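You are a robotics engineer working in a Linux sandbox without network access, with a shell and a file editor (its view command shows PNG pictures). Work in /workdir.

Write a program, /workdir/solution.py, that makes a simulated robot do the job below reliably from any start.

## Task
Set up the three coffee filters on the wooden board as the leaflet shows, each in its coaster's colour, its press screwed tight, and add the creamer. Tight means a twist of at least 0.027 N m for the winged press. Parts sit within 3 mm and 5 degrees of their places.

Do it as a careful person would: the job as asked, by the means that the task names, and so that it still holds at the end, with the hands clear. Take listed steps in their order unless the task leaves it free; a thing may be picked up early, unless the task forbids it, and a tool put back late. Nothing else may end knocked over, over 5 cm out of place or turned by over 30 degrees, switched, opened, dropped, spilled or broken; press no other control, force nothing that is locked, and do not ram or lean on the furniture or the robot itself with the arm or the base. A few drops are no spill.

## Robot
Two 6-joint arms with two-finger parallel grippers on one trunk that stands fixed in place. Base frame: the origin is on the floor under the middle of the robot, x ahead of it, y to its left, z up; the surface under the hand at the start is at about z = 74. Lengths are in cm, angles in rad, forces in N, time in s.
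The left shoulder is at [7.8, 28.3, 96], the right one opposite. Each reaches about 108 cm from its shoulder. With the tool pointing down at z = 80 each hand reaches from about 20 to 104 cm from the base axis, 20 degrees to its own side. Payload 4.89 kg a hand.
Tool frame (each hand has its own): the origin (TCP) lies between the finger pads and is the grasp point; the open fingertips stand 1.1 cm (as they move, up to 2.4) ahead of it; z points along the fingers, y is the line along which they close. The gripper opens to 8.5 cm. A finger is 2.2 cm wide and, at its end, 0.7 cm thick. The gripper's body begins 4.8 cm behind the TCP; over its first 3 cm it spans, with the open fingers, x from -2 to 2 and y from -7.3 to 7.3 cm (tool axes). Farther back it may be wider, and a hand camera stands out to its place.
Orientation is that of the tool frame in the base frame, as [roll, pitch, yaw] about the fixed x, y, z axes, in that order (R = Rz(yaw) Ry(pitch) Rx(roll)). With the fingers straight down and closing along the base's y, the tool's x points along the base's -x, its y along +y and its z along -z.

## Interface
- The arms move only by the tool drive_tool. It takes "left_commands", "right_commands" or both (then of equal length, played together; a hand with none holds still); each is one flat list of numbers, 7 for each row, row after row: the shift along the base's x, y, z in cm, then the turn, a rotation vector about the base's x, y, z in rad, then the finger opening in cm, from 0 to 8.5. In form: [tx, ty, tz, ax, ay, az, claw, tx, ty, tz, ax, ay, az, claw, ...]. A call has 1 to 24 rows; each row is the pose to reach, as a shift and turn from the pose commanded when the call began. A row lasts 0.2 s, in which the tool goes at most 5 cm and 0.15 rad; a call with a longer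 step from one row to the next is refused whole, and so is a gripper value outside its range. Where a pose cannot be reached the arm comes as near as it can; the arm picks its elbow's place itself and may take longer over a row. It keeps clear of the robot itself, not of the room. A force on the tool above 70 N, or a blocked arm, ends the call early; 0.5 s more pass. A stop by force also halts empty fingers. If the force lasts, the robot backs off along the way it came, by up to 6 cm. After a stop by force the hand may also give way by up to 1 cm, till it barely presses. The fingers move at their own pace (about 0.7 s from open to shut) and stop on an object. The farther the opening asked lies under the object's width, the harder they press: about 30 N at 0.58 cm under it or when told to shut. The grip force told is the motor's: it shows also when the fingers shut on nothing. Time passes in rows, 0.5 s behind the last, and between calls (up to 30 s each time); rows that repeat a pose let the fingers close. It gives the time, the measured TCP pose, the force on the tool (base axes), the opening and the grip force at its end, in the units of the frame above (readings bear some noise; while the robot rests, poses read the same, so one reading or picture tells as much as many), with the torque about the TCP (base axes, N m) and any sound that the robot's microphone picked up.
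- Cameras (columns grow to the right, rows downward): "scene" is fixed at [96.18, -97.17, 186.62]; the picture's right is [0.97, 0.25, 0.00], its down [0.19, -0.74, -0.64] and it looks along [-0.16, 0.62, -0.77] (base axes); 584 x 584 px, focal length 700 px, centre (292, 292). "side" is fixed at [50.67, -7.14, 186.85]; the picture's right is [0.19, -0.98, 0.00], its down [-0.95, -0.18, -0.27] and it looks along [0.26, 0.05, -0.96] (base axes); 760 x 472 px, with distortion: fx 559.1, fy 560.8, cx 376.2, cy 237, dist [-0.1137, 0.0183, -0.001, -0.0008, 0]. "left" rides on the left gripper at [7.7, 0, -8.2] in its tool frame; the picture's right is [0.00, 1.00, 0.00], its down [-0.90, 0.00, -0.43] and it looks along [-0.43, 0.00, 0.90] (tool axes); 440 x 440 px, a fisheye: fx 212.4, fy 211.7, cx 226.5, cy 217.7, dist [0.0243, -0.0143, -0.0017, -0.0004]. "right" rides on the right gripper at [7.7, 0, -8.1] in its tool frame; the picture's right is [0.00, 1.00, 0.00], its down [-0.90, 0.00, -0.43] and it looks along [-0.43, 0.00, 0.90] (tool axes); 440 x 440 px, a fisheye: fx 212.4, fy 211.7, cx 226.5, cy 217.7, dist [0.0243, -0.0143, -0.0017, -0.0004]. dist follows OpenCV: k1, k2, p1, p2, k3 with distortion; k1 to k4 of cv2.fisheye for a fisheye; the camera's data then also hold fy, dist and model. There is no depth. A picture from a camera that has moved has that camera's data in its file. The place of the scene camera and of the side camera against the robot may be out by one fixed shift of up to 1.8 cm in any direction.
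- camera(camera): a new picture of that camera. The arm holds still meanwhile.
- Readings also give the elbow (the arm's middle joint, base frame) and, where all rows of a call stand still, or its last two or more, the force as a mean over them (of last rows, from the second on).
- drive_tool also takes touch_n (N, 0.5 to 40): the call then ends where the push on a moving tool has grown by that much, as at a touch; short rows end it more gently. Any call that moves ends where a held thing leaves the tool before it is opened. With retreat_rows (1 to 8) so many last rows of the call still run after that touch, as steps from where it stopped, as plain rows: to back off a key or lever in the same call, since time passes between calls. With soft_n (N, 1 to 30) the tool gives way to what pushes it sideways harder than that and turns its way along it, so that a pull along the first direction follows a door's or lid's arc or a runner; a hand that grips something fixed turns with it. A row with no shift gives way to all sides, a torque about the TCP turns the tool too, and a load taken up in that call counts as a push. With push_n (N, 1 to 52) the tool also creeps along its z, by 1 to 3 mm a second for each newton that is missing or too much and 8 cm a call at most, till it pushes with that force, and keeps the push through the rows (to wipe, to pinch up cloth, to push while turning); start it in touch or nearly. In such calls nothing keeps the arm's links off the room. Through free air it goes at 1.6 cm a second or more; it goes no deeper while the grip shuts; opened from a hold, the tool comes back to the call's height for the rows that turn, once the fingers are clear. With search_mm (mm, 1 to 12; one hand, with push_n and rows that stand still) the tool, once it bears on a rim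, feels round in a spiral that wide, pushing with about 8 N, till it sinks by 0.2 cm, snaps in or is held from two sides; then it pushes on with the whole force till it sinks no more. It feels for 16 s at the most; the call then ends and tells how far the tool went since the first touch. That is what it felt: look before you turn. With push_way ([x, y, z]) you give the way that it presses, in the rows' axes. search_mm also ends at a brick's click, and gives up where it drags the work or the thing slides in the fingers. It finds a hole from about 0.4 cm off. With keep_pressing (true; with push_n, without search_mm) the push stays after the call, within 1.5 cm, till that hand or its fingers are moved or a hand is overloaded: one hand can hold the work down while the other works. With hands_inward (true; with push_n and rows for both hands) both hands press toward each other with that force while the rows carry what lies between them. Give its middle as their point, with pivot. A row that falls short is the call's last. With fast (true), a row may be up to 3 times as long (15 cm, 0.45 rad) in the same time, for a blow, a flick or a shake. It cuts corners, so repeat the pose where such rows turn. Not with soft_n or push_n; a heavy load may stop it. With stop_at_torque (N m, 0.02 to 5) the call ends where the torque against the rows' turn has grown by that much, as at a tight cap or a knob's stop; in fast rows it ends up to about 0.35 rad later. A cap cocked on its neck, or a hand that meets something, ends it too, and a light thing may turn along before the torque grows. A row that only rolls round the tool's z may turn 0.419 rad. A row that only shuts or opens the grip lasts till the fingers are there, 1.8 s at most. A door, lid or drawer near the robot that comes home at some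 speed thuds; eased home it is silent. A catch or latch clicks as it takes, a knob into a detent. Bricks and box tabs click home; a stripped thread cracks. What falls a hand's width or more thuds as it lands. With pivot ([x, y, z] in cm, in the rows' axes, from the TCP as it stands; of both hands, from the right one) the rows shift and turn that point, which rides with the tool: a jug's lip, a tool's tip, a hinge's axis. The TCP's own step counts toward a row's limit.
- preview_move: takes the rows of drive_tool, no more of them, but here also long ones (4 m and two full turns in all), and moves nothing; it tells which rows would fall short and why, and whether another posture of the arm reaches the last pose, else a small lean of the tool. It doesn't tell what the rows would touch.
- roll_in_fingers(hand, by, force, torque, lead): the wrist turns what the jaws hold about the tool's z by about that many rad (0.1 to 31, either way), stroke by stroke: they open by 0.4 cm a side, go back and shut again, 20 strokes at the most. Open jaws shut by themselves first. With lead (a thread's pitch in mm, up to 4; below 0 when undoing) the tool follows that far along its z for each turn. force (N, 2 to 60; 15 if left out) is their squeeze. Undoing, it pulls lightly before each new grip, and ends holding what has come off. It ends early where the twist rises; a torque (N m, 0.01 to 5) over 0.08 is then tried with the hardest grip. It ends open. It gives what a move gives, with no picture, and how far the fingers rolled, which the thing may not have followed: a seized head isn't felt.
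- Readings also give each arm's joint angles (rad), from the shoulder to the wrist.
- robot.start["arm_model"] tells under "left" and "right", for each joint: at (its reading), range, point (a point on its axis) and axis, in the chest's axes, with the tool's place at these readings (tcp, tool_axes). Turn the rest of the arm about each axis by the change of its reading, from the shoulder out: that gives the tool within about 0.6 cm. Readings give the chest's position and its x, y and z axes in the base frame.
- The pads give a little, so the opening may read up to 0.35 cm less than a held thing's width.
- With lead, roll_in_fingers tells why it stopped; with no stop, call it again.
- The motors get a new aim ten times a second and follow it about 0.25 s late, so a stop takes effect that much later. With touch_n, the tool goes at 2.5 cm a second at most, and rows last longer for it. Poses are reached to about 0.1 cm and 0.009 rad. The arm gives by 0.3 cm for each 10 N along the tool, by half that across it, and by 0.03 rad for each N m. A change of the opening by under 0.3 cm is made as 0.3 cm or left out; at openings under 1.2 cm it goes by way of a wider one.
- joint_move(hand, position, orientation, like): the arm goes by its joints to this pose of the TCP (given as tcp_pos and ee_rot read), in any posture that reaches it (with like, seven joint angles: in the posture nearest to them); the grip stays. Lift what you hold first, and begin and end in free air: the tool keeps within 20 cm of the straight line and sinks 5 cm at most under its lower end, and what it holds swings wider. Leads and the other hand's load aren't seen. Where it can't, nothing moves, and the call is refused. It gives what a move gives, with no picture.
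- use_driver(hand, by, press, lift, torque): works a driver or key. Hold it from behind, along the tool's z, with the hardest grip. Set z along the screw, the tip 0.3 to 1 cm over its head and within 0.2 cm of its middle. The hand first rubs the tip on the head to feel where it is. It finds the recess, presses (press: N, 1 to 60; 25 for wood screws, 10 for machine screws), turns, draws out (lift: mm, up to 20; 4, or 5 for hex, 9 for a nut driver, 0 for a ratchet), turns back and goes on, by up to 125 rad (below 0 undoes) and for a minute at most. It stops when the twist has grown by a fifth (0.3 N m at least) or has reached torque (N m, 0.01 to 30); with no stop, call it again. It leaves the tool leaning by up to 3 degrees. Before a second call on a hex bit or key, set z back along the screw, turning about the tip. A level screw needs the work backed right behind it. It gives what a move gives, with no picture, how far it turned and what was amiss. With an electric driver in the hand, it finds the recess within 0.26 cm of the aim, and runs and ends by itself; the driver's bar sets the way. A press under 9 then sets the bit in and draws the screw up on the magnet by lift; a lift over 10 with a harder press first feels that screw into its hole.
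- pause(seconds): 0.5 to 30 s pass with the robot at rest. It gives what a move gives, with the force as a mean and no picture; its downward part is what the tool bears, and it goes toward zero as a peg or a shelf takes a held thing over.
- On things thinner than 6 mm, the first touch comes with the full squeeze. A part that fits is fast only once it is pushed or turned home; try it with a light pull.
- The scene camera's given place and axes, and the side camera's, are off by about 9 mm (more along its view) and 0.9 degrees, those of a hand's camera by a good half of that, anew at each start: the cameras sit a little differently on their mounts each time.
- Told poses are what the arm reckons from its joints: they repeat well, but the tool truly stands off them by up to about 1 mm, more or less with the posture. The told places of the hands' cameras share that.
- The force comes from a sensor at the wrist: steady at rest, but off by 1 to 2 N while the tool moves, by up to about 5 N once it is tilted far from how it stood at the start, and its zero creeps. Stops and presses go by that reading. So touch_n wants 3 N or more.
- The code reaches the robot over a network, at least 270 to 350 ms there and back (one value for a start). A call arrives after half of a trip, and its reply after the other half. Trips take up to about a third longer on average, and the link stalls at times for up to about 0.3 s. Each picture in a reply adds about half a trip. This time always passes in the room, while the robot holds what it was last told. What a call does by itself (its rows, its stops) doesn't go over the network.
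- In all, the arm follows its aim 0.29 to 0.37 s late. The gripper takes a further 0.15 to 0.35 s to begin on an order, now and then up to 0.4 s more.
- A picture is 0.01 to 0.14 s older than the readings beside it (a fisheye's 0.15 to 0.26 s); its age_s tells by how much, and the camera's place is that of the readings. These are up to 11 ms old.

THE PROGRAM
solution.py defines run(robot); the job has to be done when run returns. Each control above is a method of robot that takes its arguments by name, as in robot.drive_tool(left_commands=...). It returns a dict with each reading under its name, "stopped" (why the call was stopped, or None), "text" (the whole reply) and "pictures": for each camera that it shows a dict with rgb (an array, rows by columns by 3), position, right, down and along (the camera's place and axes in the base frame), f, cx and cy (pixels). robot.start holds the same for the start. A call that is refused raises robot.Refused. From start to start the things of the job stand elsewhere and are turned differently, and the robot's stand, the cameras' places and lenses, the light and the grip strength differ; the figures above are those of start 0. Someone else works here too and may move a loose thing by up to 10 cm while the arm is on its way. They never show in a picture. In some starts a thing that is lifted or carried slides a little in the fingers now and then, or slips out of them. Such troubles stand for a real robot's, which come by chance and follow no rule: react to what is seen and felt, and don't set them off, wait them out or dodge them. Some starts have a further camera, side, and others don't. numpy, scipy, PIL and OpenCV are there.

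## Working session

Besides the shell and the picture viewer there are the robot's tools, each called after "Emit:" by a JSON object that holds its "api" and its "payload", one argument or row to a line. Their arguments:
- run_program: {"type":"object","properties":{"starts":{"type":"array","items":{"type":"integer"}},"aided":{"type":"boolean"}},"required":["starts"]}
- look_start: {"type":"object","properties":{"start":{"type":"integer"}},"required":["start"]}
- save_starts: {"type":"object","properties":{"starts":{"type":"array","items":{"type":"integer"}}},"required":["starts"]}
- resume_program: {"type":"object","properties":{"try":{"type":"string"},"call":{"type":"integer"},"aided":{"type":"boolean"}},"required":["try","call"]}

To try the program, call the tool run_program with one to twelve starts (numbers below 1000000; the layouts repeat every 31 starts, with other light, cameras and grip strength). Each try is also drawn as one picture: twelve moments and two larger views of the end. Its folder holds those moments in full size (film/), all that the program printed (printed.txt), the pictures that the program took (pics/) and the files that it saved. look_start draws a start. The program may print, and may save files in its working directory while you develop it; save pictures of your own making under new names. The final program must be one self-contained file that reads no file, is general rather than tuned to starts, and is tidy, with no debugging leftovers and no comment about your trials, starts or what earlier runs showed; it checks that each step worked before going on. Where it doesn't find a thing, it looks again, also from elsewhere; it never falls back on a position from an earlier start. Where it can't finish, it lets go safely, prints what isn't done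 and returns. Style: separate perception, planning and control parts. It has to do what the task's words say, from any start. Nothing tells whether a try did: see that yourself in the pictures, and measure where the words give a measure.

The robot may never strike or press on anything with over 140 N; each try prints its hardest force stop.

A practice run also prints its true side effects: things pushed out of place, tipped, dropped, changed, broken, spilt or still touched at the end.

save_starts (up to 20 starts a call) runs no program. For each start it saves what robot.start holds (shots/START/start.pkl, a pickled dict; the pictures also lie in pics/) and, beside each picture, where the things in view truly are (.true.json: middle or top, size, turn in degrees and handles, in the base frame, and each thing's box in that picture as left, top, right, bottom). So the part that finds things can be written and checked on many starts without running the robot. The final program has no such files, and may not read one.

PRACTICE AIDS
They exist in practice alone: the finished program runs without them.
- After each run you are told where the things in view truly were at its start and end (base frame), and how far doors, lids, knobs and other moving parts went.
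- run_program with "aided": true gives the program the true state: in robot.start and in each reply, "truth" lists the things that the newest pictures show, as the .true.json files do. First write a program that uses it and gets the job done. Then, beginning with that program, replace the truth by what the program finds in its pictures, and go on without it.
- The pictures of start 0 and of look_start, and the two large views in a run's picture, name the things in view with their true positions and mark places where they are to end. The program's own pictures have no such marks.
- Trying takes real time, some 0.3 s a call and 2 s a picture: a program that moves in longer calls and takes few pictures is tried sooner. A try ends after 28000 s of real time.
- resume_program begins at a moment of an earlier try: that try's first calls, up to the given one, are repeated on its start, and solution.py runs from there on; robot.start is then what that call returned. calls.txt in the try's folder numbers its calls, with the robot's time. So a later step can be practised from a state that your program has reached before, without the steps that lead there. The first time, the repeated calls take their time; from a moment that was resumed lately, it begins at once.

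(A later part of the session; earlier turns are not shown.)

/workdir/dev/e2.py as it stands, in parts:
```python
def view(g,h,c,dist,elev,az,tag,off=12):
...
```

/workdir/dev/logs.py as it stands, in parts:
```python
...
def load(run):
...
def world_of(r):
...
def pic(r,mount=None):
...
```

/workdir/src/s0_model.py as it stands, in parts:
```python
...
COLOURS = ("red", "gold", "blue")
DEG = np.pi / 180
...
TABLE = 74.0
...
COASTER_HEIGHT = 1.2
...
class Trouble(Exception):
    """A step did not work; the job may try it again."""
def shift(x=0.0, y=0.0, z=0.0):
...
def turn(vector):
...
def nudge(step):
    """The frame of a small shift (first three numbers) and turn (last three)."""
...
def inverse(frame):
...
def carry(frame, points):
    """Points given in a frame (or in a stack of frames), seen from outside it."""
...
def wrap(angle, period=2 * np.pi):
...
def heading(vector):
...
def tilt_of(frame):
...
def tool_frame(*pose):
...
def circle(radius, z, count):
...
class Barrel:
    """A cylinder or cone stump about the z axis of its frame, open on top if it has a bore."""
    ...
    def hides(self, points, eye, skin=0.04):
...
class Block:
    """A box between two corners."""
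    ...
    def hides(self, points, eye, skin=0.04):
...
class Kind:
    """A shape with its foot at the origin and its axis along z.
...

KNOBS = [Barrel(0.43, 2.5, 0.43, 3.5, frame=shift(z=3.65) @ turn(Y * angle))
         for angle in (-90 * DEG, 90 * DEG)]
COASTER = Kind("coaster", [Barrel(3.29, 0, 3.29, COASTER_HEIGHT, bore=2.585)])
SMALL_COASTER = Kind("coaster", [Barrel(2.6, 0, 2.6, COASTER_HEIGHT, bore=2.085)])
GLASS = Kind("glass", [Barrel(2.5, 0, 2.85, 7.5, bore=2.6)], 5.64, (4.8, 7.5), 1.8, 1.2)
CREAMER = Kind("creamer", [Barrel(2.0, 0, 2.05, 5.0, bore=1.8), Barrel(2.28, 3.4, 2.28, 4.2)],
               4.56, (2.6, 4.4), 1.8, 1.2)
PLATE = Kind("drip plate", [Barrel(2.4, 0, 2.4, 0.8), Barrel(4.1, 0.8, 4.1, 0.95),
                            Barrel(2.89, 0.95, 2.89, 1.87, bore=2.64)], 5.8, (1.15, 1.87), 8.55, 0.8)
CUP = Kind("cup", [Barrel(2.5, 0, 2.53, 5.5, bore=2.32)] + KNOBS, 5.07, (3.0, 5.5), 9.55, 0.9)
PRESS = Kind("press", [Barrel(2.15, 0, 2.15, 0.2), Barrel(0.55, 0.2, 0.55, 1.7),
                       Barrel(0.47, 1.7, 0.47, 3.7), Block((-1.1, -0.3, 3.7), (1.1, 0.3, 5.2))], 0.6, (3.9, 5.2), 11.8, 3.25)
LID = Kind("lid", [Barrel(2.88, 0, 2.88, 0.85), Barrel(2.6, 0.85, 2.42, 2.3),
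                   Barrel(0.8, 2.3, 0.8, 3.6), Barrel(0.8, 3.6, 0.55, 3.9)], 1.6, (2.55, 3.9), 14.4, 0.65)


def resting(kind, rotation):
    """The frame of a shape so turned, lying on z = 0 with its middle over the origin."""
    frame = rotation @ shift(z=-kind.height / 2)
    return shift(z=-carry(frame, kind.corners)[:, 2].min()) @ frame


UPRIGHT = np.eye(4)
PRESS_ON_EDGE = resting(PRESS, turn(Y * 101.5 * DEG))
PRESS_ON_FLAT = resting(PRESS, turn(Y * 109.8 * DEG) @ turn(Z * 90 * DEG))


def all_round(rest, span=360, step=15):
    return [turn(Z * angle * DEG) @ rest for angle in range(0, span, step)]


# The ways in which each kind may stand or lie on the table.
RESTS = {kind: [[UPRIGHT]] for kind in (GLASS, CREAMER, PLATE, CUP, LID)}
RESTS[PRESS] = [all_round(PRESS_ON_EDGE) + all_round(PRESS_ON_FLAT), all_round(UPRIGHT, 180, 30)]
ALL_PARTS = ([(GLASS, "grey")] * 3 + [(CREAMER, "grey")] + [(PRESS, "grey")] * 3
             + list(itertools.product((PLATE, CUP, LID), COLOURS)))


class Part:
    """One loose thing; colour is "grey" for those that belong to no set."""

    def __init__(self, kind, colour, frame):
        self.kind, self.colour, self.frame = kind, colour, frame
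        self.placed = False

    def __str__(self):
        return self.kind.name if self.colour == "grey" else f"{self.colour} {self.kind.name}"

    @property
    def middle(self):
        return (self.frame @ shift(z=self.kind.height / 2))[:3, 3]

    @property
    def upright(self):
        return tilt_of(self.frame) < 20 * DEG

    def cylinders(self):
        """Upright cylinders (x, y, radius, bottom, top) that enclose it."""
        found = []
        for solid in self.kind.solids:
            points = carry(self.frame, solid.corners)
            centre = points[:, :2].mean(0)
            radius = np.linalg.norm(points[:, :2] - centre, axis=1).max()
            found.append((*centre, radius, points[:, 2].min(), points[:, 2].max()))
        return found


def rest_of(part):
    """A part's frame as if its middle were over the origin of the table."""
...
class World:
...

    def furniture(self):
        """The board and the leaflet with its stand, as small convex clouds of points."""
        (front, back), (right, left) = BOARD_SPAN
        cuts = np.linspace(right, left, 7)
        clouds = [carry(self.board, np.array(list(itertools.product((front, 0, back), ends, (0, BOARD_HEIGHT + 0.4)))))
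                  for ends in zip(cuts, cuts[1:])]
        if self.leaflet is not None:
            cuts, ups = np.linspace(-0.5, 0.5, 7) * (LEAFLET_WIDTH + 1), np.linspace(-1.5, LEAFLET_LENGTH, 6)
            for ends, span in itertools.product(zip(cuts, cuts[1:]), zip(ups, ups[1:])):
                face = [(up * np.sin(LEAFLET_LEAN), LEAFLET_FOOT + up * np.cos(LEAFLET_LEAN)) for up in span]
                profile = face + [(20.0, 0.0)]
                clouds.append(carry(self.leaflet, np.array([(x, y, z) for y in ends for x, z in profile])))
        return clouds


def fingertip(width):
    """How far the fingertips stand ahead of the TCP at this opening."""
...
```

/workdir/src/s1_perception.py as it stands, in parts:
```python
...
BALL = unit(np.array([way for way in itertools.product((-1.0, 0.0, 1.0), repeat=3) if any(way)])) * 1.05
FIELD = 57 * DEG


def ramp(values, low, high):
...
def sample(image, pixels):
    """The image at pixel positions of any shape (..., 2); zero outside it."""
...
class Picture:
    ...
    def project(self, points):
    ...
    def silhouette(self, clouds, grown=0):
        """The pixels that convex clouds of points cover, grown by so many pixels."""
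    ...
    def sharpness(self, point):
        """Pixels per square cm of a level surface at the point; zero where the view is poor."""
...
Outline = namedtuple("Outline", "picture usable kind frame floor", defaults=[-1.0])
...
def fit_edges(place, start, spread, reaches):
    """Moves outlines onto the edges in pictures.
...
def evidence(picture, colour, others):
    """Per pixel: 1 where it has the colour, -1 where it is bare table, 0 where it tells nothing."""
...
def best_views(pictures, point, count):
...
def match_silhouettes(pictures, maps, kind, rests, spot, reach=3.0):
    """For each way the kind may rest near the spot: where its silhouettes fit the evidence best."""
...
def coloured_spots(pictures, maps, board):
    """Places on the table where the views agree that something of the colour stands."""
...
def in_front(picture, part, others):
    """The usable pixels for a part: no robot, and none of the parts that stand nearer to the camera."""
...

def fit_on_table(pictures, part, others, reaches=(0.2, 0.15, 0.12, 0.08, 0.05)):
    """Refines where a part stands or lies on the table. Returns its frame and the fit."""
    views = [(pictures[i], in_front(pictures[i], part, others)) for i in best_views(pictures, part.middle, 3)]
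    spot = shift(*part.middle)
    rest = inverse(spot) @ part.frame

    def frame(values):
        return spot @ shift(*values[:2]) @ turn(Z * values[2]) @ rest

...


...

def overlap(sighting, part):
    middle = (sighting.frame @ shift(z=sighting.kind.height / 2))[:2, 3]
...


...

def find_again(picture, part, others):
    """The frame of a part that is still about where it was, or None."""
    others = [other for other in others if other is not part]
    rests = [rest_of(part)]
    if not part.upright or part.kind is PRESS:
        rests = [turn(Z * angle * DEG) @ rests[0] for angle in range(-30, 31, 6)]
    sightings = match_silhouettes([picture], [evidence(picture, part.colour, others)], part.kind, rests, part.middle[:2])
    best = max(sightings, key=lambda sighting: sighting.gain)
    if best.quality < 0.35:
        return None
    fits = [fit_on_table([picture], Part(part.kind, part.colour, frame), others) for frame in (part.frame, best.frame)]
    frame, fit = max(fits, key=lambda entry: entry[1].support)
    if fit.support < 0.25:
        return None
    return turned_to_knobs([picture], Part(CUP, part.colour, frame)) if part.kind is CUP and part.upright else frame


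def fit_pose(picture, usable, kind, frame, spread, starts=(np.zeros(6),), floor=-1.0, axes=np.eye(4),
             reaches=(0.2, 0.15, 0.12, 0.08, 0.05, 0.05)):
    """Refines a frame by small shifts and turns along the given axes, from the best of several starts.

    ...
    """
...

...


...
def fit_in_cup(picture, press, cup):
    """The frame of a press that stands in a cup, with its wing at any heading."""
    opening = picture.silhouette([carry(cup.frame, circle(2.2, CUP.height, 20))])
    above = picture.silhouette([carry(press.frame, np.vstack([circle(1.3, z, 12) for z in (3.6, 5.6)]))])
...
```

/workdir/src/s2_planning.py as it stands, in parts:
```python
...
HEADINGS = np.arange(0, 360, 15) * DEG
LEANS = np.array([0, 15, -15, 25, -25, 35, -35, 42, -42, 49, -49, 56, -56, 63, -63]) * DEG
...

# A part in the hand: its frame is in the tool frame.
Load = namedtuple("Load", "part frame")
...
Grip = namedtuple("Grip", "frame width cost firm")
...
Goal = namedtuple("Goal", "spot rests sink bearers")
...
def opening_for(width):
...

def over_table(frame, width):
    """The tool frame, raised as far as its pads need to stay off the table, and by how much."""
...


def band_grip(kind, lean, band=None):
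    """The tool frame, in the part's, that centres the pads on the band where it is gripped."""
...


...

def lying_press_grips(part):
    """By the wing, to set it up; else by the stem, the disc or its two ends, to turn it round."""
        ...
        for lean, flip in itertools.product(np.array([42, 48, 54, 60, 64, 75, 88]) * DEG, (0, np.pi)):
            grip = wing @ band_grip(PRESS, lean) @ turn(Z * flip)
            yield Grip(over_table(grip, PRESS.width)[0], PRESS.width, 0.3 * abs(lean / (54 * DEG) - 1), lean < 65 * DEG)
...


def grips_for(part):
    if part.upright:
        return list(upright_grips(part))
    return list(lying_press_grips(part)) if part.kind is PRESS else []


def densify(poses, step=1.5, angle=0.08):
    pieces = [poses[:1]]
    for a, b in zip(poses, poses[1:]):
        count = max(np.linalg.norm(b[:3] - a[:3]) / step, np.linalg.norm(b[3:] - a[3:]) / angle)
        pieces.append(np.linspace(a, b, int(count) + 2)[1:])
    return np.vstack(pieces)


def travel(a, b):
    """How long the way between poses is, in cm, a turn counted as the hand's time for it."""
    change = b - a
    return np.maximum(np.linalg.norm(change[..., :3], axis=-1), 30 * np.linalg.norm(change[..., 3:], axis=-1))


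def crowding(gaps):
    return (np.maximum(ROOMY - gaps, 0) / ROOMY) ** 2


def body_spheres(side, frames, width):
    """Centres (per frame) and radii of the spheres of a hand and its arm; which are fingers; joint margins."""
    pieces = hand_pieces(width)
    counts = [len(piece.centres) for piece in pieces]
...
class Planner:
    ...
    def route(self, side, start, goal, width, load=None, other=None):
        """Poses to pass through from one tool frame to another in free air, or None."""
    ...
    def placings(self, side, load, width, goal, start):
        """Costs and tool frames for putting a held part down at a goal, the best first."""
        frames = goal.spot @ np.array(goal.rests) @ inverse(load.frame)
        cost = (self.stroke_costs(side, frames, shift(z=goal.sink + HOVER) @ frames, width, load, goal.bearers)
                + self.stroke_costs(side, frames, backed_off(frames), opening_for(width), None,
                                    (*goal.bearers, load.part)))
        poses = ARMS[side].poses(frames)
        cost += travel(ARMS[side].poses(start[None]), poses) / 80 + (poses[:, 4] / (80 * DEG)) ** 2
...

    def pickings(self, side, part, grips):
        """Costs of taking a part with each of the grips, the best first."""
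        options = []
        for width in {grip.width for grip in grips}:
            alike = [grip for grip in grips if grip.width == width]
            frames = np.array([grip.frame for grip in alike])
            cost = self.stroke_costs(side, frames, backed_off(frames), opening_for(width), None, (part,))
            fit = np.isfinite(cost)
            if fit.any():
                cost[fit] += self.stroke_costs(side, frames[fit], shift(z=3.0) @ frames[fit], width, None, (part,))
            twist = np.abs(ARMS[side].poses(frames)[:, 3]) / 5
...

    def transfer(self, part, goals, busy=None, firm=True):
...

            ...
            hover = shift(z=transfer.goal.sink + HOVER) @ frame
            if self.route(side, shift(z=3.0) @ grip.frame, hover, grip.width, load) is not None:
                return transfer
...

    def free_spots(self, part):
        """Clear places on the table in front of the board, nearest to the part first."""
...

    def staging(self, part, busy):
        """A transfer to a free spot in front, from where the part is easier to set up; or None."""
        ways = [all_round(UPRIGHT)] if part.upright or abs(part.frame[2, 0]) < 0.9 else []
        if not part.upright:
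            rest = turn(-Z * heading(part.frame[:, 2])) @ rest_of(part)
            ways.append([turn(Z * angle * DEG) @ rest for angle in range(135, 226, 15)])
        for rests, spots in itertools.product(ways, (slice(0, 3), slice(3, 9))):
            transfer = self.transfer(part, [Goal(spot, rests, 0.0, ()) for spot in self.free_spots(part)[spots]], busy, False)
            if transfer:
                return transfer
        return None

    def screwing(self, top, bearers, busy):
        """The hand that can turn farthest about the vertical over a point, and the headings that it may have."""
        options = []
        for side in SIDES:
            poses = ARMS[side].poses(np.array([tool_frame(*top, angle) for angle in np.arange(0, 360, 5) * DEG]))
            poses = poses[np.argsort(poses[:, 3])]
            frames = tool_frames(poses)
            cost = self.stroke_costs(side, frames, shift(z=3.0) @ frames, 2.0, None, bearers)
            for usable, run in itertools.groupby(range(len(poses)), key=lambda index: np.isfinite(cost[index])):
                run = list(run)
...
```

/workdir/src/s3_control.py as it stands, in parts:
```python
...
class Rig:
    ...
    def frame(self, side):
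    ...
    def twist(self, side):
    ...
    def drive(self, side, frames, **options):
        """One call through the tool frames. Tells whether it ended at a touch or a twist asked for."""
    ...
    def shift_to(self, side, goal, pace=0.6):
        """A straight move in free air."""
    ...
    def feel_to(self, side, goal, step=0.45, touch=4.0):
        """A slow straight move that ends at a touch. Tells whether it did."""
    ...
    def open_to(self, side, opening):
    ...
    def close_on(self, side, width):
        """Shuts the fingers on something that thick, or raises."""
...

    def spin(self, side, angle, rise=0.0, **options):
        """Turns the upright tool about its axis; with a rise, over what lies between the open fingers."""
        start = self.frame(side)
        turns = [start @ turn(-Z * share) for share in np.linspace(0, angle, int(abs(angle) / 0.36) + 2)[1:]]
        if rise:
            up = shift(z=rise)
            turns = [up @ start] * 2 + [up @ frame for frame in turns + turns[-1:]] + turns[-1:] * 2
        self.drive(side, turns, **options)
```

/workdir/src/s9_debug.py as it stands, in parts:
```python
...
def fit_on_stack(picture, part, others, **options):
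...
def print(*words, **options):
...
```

View /workdir/tmp/a.png

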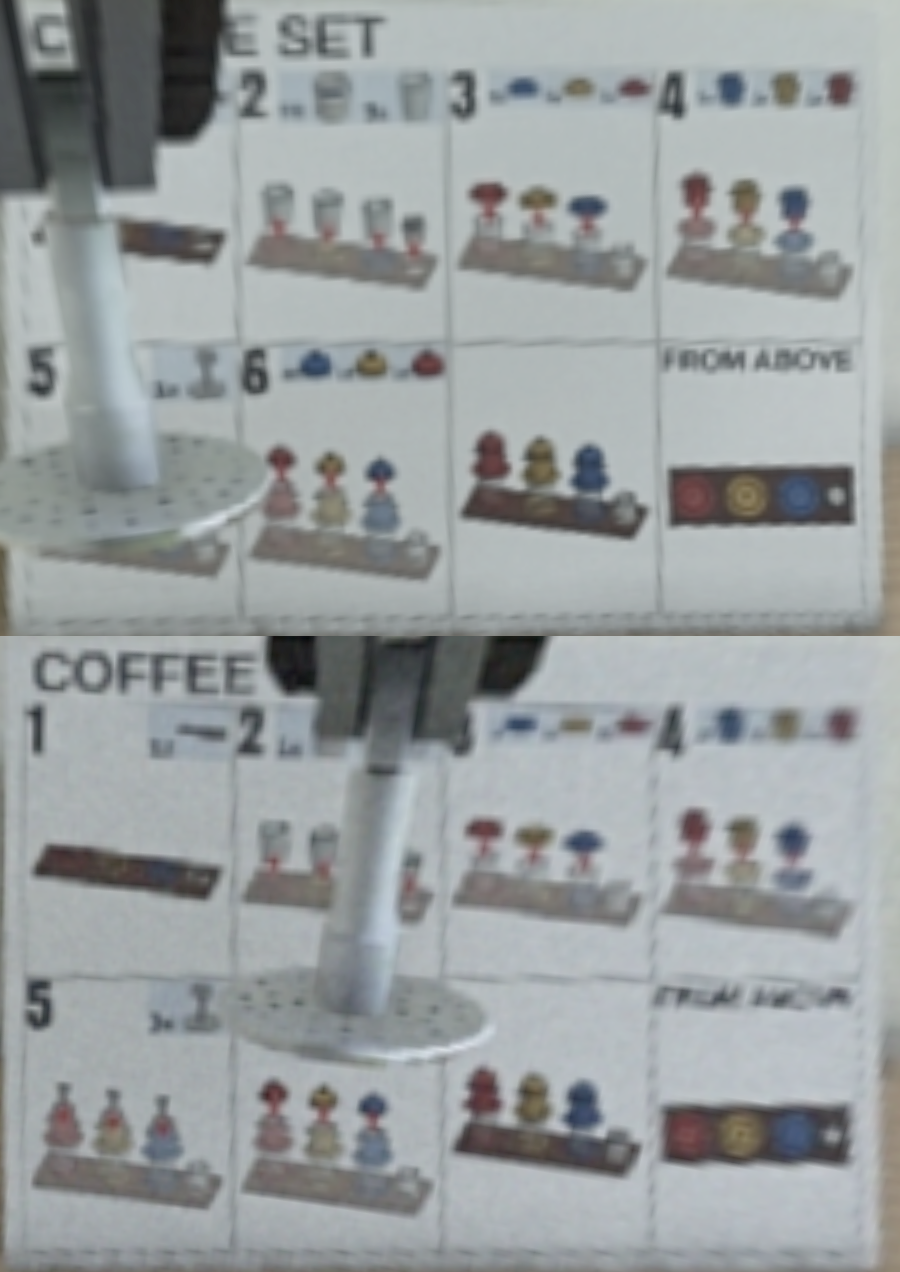

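```bash
cd /workdir/dev && cat > t_support.py <<'EOF'
from logs import *
from collections import defaultdict
S=defaultdict(list); rng=np.random.default_rng(0)
for run,n in (('014_start1',72),('014_start2',72),('014_start3',56),('014_start4',74)):
    L=load(run)[19:n]; prev=None
    for r in L:
        w=world_of(r); tool=r['frames'][r['side']]
        if r['where'].startswith('pick'):
            p=pic(r)
            q=min([q for q in w.parts if not q.placed],key=lambda q:np.linalg.norm(q.middle-tool[:3,3]))
            near=np.linalg.norm(q.middle-tool[:3,3])<5
            o=[x for x in w.parts if x is not q]
            f,fit=fit_on_table([p],q,o); S[q.kind.name,near,'true'].append((fit.support,fit.count,np.linalg.norm((f-q.frame)[:3,3])))
            for d in (1,2,5):
                a=rng.uniform(0,6.3); z=Part(q.kind,q.colour,shift(d*np.cos(a),d*np.sin(a))@q.frame)
                f,fit=fit_on_table([p],z,o); S[q.kind.name,near,d].append((fit.support,fit.count,np.linalg.norm((f-z.frame)[:3,3])))
        if r['where'].startswith('set_up'):
            p=pic(r); q=min([q for q in w.parts if q.placed],key=lambda q:np.linalg.norm(q.middle-tool[:3,3]))
            nxt={GLASS:PLATE,PLATE:CUP,CUP:LID}.get(q.kind)
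            if nxt:
                z=Part(nxt,q.colour,shift(*q.frame[:2,3],TABLE+nxt.seat)); f,fit=fit_on_stack(p,z,w.parts,loose=True)
                S[nxt.name,'absent',0].append((fit.support,fit.count,abs((f-z.frame)[2,3])))
for k in sorted(S,key=str):
    a=np.array(S[k]); print(k,len(a),'support %.2f..%.2f'%(a[:,0].min(),a[:,0].max()),'count',int(a[:,1].min()),'moved %.2f..%.2f'%(a[:,2].min(),a[:,2].max()))
EOF
OMP_NUM_THREADS=1 python3 t_support.py
```

```text
('creamer', np.False_, 'true') 4 support 0.54..0.65 count 169 moved 0.09..0.14
('creamer', np.False_, 1) 4 support 0.24..0.35 count 169 moved 0.06..0.15
('creamer', np.False_, 2) 4 support 0.14..0.25 count 168 moved 0.05..0.15
('creamer', np.False_, 5) 4 support 0.07..0.12 count 161 moved 0.06..0.15
('creamer', np.True_, 'true') 4 support 0.44..0.53 count 169 moved 0.02..0.09
('creamer', np.True_, 1) 4 support 0.19..0.36 count 147 moved 0.09..0.23
('creamer', np.True_, 2) 4 support 0.14..0.18 count 126 moved 0.01..0.17
('creamer', np.True_, 5) 4 support 0.07..0.18 count 110 moved 0.03..0.30
('cup', 'absent', 0) 12 support 0.18..0.31 count 147 moved 0.02..0.60
('cup', np.False_, 'true') 10 support 0.55..0.72 count 176 moved 0.05..0.17
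('cup', np.False_, 1) 10 support 0.17..0.24 count 172 moved 0.03..0.20
('cup', np.False_, 2) 10 support 0.08..0.16 count 173 moved 0.02..0.12
('cup', np.False_, 5) 10 support 0.08..0.17 count 155 moved 0.01..0.17
('cup', np.True_, 'true') 10 support 0.59..0.70 count 170 moved 0.00..0.09
('cup', np.True_, 1) 10 support 0.13..0.21 count 150 moved 0.03..0.25
('cup', np.True_, 2) 10 support 0.08..0.14 count 130 moved 0.02..0.17
('cup', np.True_, 5) 10 support 0.06..0.23 count 99 moved 0.03..0.17
('drip plate', 'absent', 0) 12 support 0.21..0.33 count 245 moved 0.03..0.36
('drip plate', np.False_, 'true') 12 support 0.70..0.81 count 266 moved 0.02..0.13
('drip plate', np.False_, 1) 12 support 0.22..0.37 count 267 moved 0.02..0.15
('drip plate', np.False_, 2) 12 support 0.19..0.27 count 266 moved 0.03..0.15
('drip plate', np.False_, 5) 12 support 0.08..0.22 count 251 moved 0.01..0.16
('drip plate', np.True_, 'true') 12 support 0.60..0.75 count 239 moved 0.01..0.07
('drip plate', np.True_, 1) 12 support 0.19..0.30 count 234 moved 0.02..0.19
('drip plate', np.True_, 2) 12 support 0.17..0.29 count 222 moved 0.02..0.15
('drip plate', np.True_, 5) 12 support 0.08..0.25 count 158 moved 0.02..0.18
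('glass', np.False_, 'true') 12 support 0.48..0.68 count 179 moved 0.00..0.14
('glass', np.False_, 1) 12 support 0.12..0.24 count 179 moved 0.01..0.26
('glass', np.False_, 2) 12 support 0.07..0.17 count 178 moved 0.01..0.13
('glass', np.False_, 5) 12 support 0.06..0.16 count 124 moved 0.02..0.19
('glass', np.True_, 'true') 12 support 0.31..0.64 count 177 moved 0.02..0.09
('glass', np.True_, 1) 12 support 0.08..0.26 count 157 moved 0.04..0.27
('glass', np.True_, 2) 12 support 0.07..0.13 count 129 moved 0.02..0.17
('glass', np.True_, 5) 12 support 0.05..0.18 count 75 moved 0.02..0.27
('lid', 'absent', 0) 9 support 0.25..0.30 count 201 moved 0.29..0.71
('press', np.False_, 'true') 3 support 0.59..0.67 count 166 moved 0.06..0.13
('press', np.False_, 1) 3 support 0.28..0.36 count 161 moved 0.02..0.18
('press', np.False_, 2) 3 support 0.18..0.19 count 160 moved 0.10..0.20
('press', np.False_, 5) 3 support 0.03..0.16 count 161 moved 0.05..0.10
('press', np.True_, 'true') 3 support 0.00..0.61 count 0 moved 0.00..0.03
('press', np.True_, 1) 3 support 0.00..0.28 count 0 moved 0.00..0.19
('press', np.True_, 2) 3 support 0.00..0.25 count 0 moved 0.00..0.08
('press', np.True_, 5) 3 support 0.00..0.10 count 0 moved 0.00..0.14
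```

```bash
cd /workdir && cp -r src tmp/src_014 && python3 - <<'EOF'
import re
def sub(path, old, new, count=1):
    s=open(path).read()
    assert s.count(old)>=1, (path, old[:60])
    open(path,'w').write(s.replace(old,new,count))
def between(path, start, end, new):
    s=open(path).read(); i=s.index(start); j=s.index(end,i) if end else len(s)
    open(path,'w').write(s[:i]+new+s[j:])

M='src/s0_model.py'
between(M,'KNOBS = [','class Part:','''KNOBS = [Barrel(0.43, 2.5, 0.43, 3.5, frame=shift(z=3.65) @ turn(Y * angle))
         for angle in (-90 * DEG, 90 * DEG)]
COASTER = Kind("coaster", [Barrel(3.29, 0, 3.29, COASTER_HEIGHT, bore=2.585)])
SMALL_COASTER = Kind("coaster", [Barrel(2.6, 0, 2.6, COASTER_HEIGHT, bore=2.085)])
GLASS = Kind("glass", [Barrel(2.5, 0, 2.85, 7.5, bore=2.6)],
             width=5.64, band=(4.8, 7.5), seat=1.8, sink=1.2)
CREAMER = Kind("creamer", [Barrel(2.0, 0, 2.05, 5.0, bore=1.8), Barrel(2.28, 3.4, 2.28, 4.2)],
               width=4.56, band=(2.6, 4.4), seat=1.8, sink=1.2)
PLATE = Kind("drip plate", [Barrel(2.4, 0, 2.4, 0.8), Barrel(4.1, 0.8, 4.1, 0.95),
                            Barrel(2.89, 0.95, 2.89, 1.87, bore=2.64)],
             width=5.8, band=(1.15, 1.87), seat=8.55, sink=0.8)
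CUP = Kind("cup", [Barrel(2.5, 0, 2.53, 5.5, bore=2.32)] + KNOBS,
           width=5.07, band=(3.0, 5.5), seat=9.55, sink=0.9)
PRESS = Kind("press", [Barrel(2.15, 0, 2.15, 0.2), Barrel(0.55, 0.2, 0.55, 1.7), Barrel(0.47, 1.7, 0.47, 3.7),
                       Block((-1.1, -0.3, 3.7), (1.1, 0.3, 5.2))],
             width=0.6, band=(3.9, 5.2), seat=11.8, sink=3.25)
LID = Kind("lid", [Barrel(2.88, 0, 2.88, 0.85), Barrel(2.6, 0.85, 2.42, 2.3),
                   Barrel(0.8, 2.3, 0.8, 3.6), Barrel(0.8, 3.6, 0.55, 3.9)],
           width=1.6, band=(2.55, 3.9), seat=14.4, sink=1.55)
STACK = (GLASS, PLATE, CUP, PRESS, LID)
ALL_PARTS = ([(GLASS, "grey")] * 3 + [(CREAMER, "grey")] + [(PRESS, "grey")] * 3
             + list(itertools.product((PLATE, CUP, LID), COLOURS)))
# The heights of a press's foot over the table where its thread begins and where it ends.
THREAD_START, THREAD_END = 11.1, 10.75


def resting(kind, rotation):
    """The frame of a shape so turned, lying on z = 0 with its middle over the origin."""
    frame = rotation @ shift(z=-kind.height / 2)
    return shift(z=-carry(frame, kind.corners)[:, 2].min()) @ frame


def tipped(kind, tilt, roll=0):
    """The same for a tilt, and a roll about the shape's own axis, in degrees."""
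    return resting(kind, turn(Y * tilt * DEG) @ turn(Z * roll * DEG))


def all_round(rest, degrees=range(0, 360, 15)):
    return [turn(Z * angle * DEG) @ rest for angle in degrees]


# Groups of ways in which each kind rests on the table: as it is laid out, and after a fall.
UPRIGHT = np.eye(4)
RESTS = {kind: [[UPRIGHT]] for kind in (GLASS, CREAMER, PLATE, CUP, LID)}
RESTS[PRESS] = [all_round(tipped(PRESS, 101.5)) + all_round(tipped(PRESS, 109.8, 90)),
                all_round(UPRIGHT, range(0, 180, 30))]
FALLEN = {GLASS: [all_round(tipped(GLASS, 87.3)), [tipped(GLASS, 180)]],
          CREAMER: [all_round(tipped(CREAMER, 85.3))],
          PLATE: [[tipped(PLATE, 180)]],
          CUP: [all_round(tipped(CUP, 90, 90)), [tipped(CUP, 180)]],
          PRESS: [],
          LID: [all_round(tipped(LID, 139.5)), all_round(tipped(LID, 107.6))]}


''')
sub(M,'''    def cylinders(self):''','''    @property
    def lying(self):
        return 20 * DEG <= tilt_of(self.frame) < 165 * DEG

    @property
    def on_table(self):
        return carry(self.frame, self.kind.corners)[:, 2].min() < TABLE + 0.5

    @property
    def bearing(self):
        """The heading of its axis if it lies, else of its knobs or wing."""
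        return heading(self.frame[:, 2 if self.lying else 0])

    def cylinders(self):''')
sub(M,'''    def furniture(self):''','''    def below(self, part):
        """The set-up parts of the stack that this one is on."""
        return tuple(other for other in self.parts if other.placed and other is not part
                     and np.linalg.norm((other.middle - part.middle)[:2]) < 3.0)

    def furniture(self):''')

P='src/s1_perception.py'
between(P,'def fit_on_table(','def overlap(','''def fit_loose(pictures, part, others, free=False):
    """Refines where a loose part stands or lies: on the table or, if free, at any height and tilt."""
    views = [(picture, in_front(picture, part, others)) for picture in pictures]
    spot = shift(*part.middle)
    rest = inverse(spot) @ part.frame

    def frame(values):
        return spot @ nudge(values) @ rest

    turning = 0.2 if part.kind is PRESS or part.lying else 1e-4
    spread = (0.5, 0.5, 0.4, 0.1, 0.1, turning) if free else (0.5, 0.5, 1e-4, 1e-5, 1e-5, turning)
    reaches = (0.5, 0.4, 0.3, 0.25) * (free and len(pictures) > 1) + (0.2, 0.15, 0.12, 0.08, 0.05)
    fit = fit_edges(lambda values: [Outline(picture, usable, part.kind, picture.back @ frame(values))
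                                    for picture, usable in views], np.zeros(6), spread, reaches)
    return frame(fit.values), fit


def turned_to_knobs(pictures, cup):
    """The cup's frame, turned about its axis to where its dark knobs stand out from what is beside them."""
    frames = np.array([cup.frame @ turn(Z * angle) for angle in np.arange(0, 360, 2) * DEG])
    points = carry(frames, np.array(list(itertools.product((2.85, 3.1, 3.35), (-0.2, 0, 0.2), (3.5, 3.8)))))
    back, score = inverse(cup.frame), np.zeros(len(frames))
    for picture in pictures:
        pixels = picture.project(points)
        hidden = CUP.solids[0].hides(carry(back, points).reshape(-1, 3), carry(back, picture.eye[None])[0])
        seen = ~hidden.reshape(len(frames), -1) * sample(picture.clear.view(np.uint8), pixels)
        hues = sample(picture.hues, pixels)
        strange = np.hypot(hues[..., 0] + 0.15, hues[..., 1] - 0.2) + 0.7 * hues[..., 2]
        beside = np.minimum(np.roll(strange, 9, 0), np.roll(strange, -9, 0))
        score += (np.clip(beside - strange, -0.1, 0.6) * seen).sum(1) / np.linalg.norm(picture.eye - cup.middle)
    score = sum(np.roll(score, step + half) for step in range(-2, 3) for half in (0, 90))
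    lowest = points[..., 2].min(1)
    return frames[np.where(np.minimum(lowest, np.roll(lowest, 90)) > TABLE, score, -np.inf).argmax()]


def settle_on(pictures, sightings, colour, others):
    """Of rival sightings at one place, the part whose outline meets the most edges."""
    rivals = []
    for sighting in sightings:
        alike = any(rival.kind is sighting.kind and rival.frame[:3, 2] @ sighting.frame[:3, 2] > 0.9
                    and abs(rival.frame[:3, 0] @ sighting.frame[:3, 0]) > 0.8 for rival in rivals)
        if not alike and sighting.gain > 0.55 * sightings[0].gain and len(rivals) < 8:
            rivals.append(sighting)
    best, best_score = None, -np.inf
    for rival in rivals:
        part = Part(rival.kind, colour, rival.frame)
        views = [pictures[index] for index in best_views(pictures, part.middle, 3)]
        if part.kind is CUP:
            part.frame = turned_to_knobs(views, part)
        part.frame, fit = fit_loose(views, part, others)
        score = fit.support + 0.3 * rival.gain / sightings[0].gain
        if fit.support > 0.25 and score > best_score:
            best, best_score = part, score
            best.note = (round(rival.gain), round(rival.quality, 2), round(fit.support, 2))  # build: drop
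    return best


def find_parts(pictures, world, wanted, fallen=False):
    """Those of the wanted (kind, colour) that the pictures show, beside the parts already known.

    The presses come last: they are faint, and would be seen in any other grey thing.
    """
    found, wanted = [], list(wanted)
    for colour, presses in [(colour, False) for colour in (*COLOURS, "grey")] + [("grey", True)]:
        progress = True
        while progress and (kinds := [kind for kind in RESTS if (kind, colour) in wanted and (kind is PRESS) == presses]):
            maps = [evidence(picture, colour, world.parts + found) for picture in pictures]
            places = [sorted((sighting for kind in kinds for rests in RESTS[kind] + FALLEN[kind] * fallen
                              for sighting in match_silhouettes(pictures, maps, kind, rests, spot)),
                             key=lambda sighting: -sighting.gain)
                      for spot in coloured_spots(pictures, maps, world.board)]
            progress = False
            for sightings in sorted(places, key=lambda sightings: -sightings[0].gain):
                sightings = [sighting for sighting in sightings
                             if sighting.quality > (0.35 if presses else 0.45) and (sighting.kind, colour) in wanted
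                             and sighting.gain > max(25, 0.5 * sightings[0].gain)
                             and not any(overlap(sighting, part) for part in world.parts + found)]
                part = settle_on(pictures, sightings, colour, world.parts + found) if sightings else None
                if part is not None:
                    found.append(part)
                    wanted.remove((part.kind, colour))
                    progress = True
    return found


''')
between(P,'def find_again(','def fit_pose(','''def find_again(picture, part, others):
    """The frame of a loose part that is still about where it was, or None."""
    others = [other for other in others if other is not part]
    frame, fit = fit_loose([picture], part, others, free=not part.on_table)
    if fit.support < SURE and part.on_table and picture.sharpness(part.middle):
        rests = all_round(rest_of(part), range(-30, 31, 6) if part.lying or part.kind is PRESS else [0])
        best = max(match_silhouettes([picture], [evidence(picture, part.colour, others)], part.kind, rests,
                                     part.middle[:2]), key=lambda sighting: sighting.gain)
        if best.quality < 0.35:
            return None
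        frame, fit = max((frame, fit), fit_loose([picture], Part(part.kind, part.colour, best.frame), others),
                         key=lambda entry: entry[1].support)
    if fit.support < 0.28:
        return None
    return turned_to_knobs([picture], Part(CUP, part.colour, frame)) if part.kind is CUP else frame


''')
sub(P,'FIELD = 57 * DEG\n','FIELD = 57 * DEG\nSURE = 0.42     # the share of an outline that must meet edges to prove that the thing is there\n')
sub(P,'''    opening = picture.silhouette([carry(cup.frame, circle(2.2, CUP.height, 20))])''','''    opening = picture.silhouette([carry(cup.frame, circle(2.2, CUP.height, 20))])''')

L='src/s2_planning.py'
between(L,'def band_grip(','def lying_press_grips(','''def band_grip(lean, band, width):
    """The tool frame, in a part's, that centres the pads on a band of it."""
    low, high = band
    frame = tool_frame(0, 0, 0, 0, lean)
    pad = carry(frame, np.array(list(itertools.product(
        np.linspace(-1.1, 1.1, 23), [0], fingertip(width) - np.linspace(0, 3.75, 38)))))
    lowest = pad[:, 2].min()
    middle = pad[pad[:, 2] <= lowest + high - low, 0].mean()
    return shift(-middle, 0, low - lowest) @ frame


def upright_grips(part):
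    kind = part.kind
    for lean in LEANS:
        cost = (lean / (40 * DEG)) ** 2 * (2 if kind in (PLATE, LID) else 1) + 0.3 * (lean < 0)
        grip, over_knobs = (band_grip(lean, band, kind.width) for band in (kind.band, OVER_KNOBS))
        for angle in (0, np.pi) if kind is PRESS else HEADINGS:
            if kind is CUP and abs(wrap(angle, np.pi)) > 31 * DEG:
                yield Grip(part.frame @ turn(Z * angle) @ over_knobs, kind.width, cost + 1.5, True)
            else:
                yield Grip(part.frame @ turn(Z * angle) @ grip, kind.width, cost, True)


def fallen_grips(part):
    """Across a part that lies on its side or upside down, with the fingers closing about level."""
    level = heading(part.frame[2, :2])
    angles = np.array([level + flip + aside * DEG for flip in (0, np.pi) for aside in (0, 15, -15)])
    for from_foot, band, width in FALLEN_HOLDS[part.kind]:
        end = shift(z=part.kind.height) @ turn(X * np.pi) if from_foot else UPRIGHT
        for lean in np.array([35, 42, 49, 56, 63, 70, 80, 90]) * DEG:
            for angle, way in itertools.product(angles if part.lying else HEADINGS, (1, -1)):
                grip = part.frame @ turn(Z * angle) @ end @ band_grip(way * lean, band, width)
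                if grip[2, 2] < -np.cos(66 * DEG) and over_table(grip, width)[1] == 0:
                    yield Grip(grip, width, 8 * grip[2, 1] ** 2, False)


''')
sub(L,"grip = wing @ band_grip(PRESS, lean) @ turn(Z * flip)","grip = wing @ band_grip(lean, PRESS.band, PRESS.width) @ turn(Z * flip)")
between(L,'def grips_for(','def densify(','''def grips_for(part):
    if part.upright:
        return list(upright_grips(part))
    return list(lying_press_grips(part) if part.kind is PRESS else fallen_grips(part))


def ways_to_lay(part):
    """Groups of rests in which a part is better placed for what comes next, the best first.

    Let go at a slight tilt, it drops onto its foot. One that cannot be righted in one go is laid
    on its side with its top towards the robot.
    """
    kind, towards_robot = part.kind, range(135, 226, 15)
    if part.upright:
        return [all_round(UPRIGHT)]
    laid = all_round(turn(-Z * part.bearing) @ resting(kind, shift(*-part.frame[:3, 3]) @ part.frame), towards_robot)
    if kind is PRESS:
        return [laid] if abs(part.frame[2, 0]) > 0.9 else [all_round(UPRIGHT), laid]
    rolls = range(0, 360, 15)
    ways = [all_round(UPRIGHT)] + [[rest for roll in rolls for rest in all_round(tipped(kind, tilt, roll))]
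                                   for tilt in DROPS_UPRIGHT.get(kind, ())]
    if part.lying:
        return ways + [laid]
    return ways + [[rest for roll in rolls for rest in all_round(tipped(kind, 90, roll), towards_robot)]]


''')
sub(L,'''# A part in the hand:''','''OVER_KNOBS = (4.3, 5.5)
# Where a fallen part can be taken: from its foot or its top, the band as seen from there, its width.
FALLEN_HOLDS = {GLASS: [(False, GLASS.band, GLASS.width), (True, (4.8, 7.5), 5.25)],
                CREAMER: [(False, CREAMER.band, CREAMER.width)],
                PLATE: [(True, (1.25, 1.87), 4.8)],
                CUP: [(False, OVER_KNOBS, CUP.width), (True, (3.0, 5.5), CUP.width)],
                LID: [(False, (-0.5, 0.85), 5.76)]}
# Tilts, in degrees, from which flat parts drop back onto their feet.
DROPS_UPRIGHT = {LID: (25, 42), PLATE: (56, 68)}

# A part in the hand:''')
sub(L,'''        frames = goal.spot @ np.array(goal.rests) @ inverse(load.frame)
''','''        frames = goal.spot @ np.array(goal.rests) @ inverse(load.frame)
        frames = frames[(frames[:, 2, 2] < -np.cos(72 * DEG)) & (np.abs(frames[:, 2, 1]) < 0.55)]
        if not len(frames):
            return []
''')
sub(L,'''        options = []
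        for width in {grip.width for grip in grips}:''','''        options, touch = [], (part, *self.world.below(part))
        for width in {grip.width for grip in grips}:''')
sub(L,"opening_for(width), None, (part,))\n            fit","opening_for(width), None, touch)\n            fit")
sub(L,"shift(z=3.0) @ frames[fit], width, None, (part,))","lift_of(part) @ frames[fit], width, None, touch)")
sub(L,"if self.route(side, shift(z=3.0) @ grip.frame, hover","if self.route(side, lift_of(part) @ grip.frame, hover")
sub(L,'''def over_table(''','''def lift_of(part):
    """The rise that frees a part from what it is on."""
    return shift(z=3.0 if part.on_table else 3.0 + part.kind.sink)


def over_table(''')
between(L,'    def staging(','    def screwing(','''    def staging(self, part, busy):
        """A transfer to a free spot in front, from where the part is easier to set up; or None."""
        spots = self.free_spots(part)
        for rests, some in itertools.product(ways_to_lay(part), (spots[:3], spots[3:9])):
            transfer = self.transfer(part, [Goal(spot, rests, 0.0, ()) for spot in some], busy, firm=False)
            if transfer:
                return transfer
        return None

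    def way_out(self, side, load, width, start):
        """A goal at which the hand can put down what it holds, if need be just as it holds it; or None."""
        part = load.part
        as_held = all_round(resting(part.kind, shift(*-part.frame[:3, 3]) @ part.frame))
        ways = [all_round(UPRIGHT)] + ([all_round(tipped(PRESS, 101.5, roll)) for roll in (0, 180)] * (part.kind is PRESS))
        for rests, spot in itertools.product(ways + [as_held], self.free_spots(part)):
            goal = Goal(spot, rests, 0.0, ())
            if self.placings(side, load, width, goal, start):
                return goal
        return None

''')

C='src/s3_control.py'
between(C,'    def spin(',None,'''    def spin(self, side, angle, rise=0.0, **options):
        """Turns the upright tool about its axis, after a rise if one is given."""
        start = shift(z=rise) @ self.frame(side)
        turns = [start @ turn(-Z * share) for share in np.linspace(0, angle, int(abs(angle) / 0.36) + 2)[1:]]
        self.drive(side, [start] * (3 if rise else 0) + turns + turns[-1:], **options)


class Winder:
    """Turns an upright wing clockwise, and takes hold of it anew when the wrist runs out of travel."""

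    OPENING, RISE = 1.8, 2.8

    def __init__(self, rig, side, point, span, wing):
        """point: where the TCP holds the wing; span: the headings open to the tool; wing: the wing's heading."""
        self.rig, self.side, self.point = rig, side, point
        self.low, self.high = span
        self.angle = self.high - (self.high - wing) % np.pi
        self.idle_twist = 0.0

    def frame(self, rise=0.0):
        return shift(z=rise) @ tool_frame(*self.point, self.angle)

    def take_hold(self):
        self.rig.shift_to(self.side, self.frame(1.7))
        if self.rig.feel_to(self.side, self.frame(), 0.35):
            raise Trouble("the fingers did not get round the wing")
        self.idle_twist = self.rig.twist(self.side)
        self.rig.close_on(self.side, PRESS.width)

    def let_go(self, back=0.0):
        self.rig.open_to(self.side, self.OPENING)
        self.rig.spin(self.side, back, self.RISE)
        self.angle += back

    def wind(self, amount, push):
        """Turns the wing while pushing it down. Returns the twist, in N m, that it met at the end."""
        while amount > 0.01:
            if self.angle - amount < self.low and self.angle + np.pi <= self.high:
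                self.let_go(np.pi)
                self.take_hold()
            stroke = min(amount, self.angle - self.low, np.pi)
            self.rig.spin(self.side, -stroke, push_n=push)
            self.angle, amount = self.angle - stroke, amount - stroke
        return self.rig.twist(self.side) - self.idle_twist
''')
EOF
grep -n "PRESS_ON\|fit_on_table" -r src dev/*.py | cut -c1-120
```

```text
src/s4_job.py:388:                rest = UPRIGHT if tilt_of(self.rig.frame(side) @ load.frame) < 45 * DEG else PRESS_ON_
dev/plan_test.py:12:        if k is PRESS and t['tilt']>45: f=f@PRESS_ON_EDGE
dev/t3.py:10:ims.append(big(mk(K[3]),[Part(PRESS,'grey',shift(68.3,-39.6,74)@turn(Z*148*DEG)@PRESS_ON_EDGE)]))
dev/t3.py:11:ims.append(big(mk(K[2]),[Part(PRESS,'grey',shift(68.3,-39.6,74)@turn(Z*148*DEG)@PRESS_ON_EDGE)]))
dev/t_support.py:13:            f,fit=fit_on_table([p],q,o); S[q.kind.name,near,'true'].append((fit.support,fit.count,np
dev/t_support.py:16:                f,fit=fit_on_table([p],z,o); S[q.kind.name,near,d].append((fit.support,fit.count,np.
```

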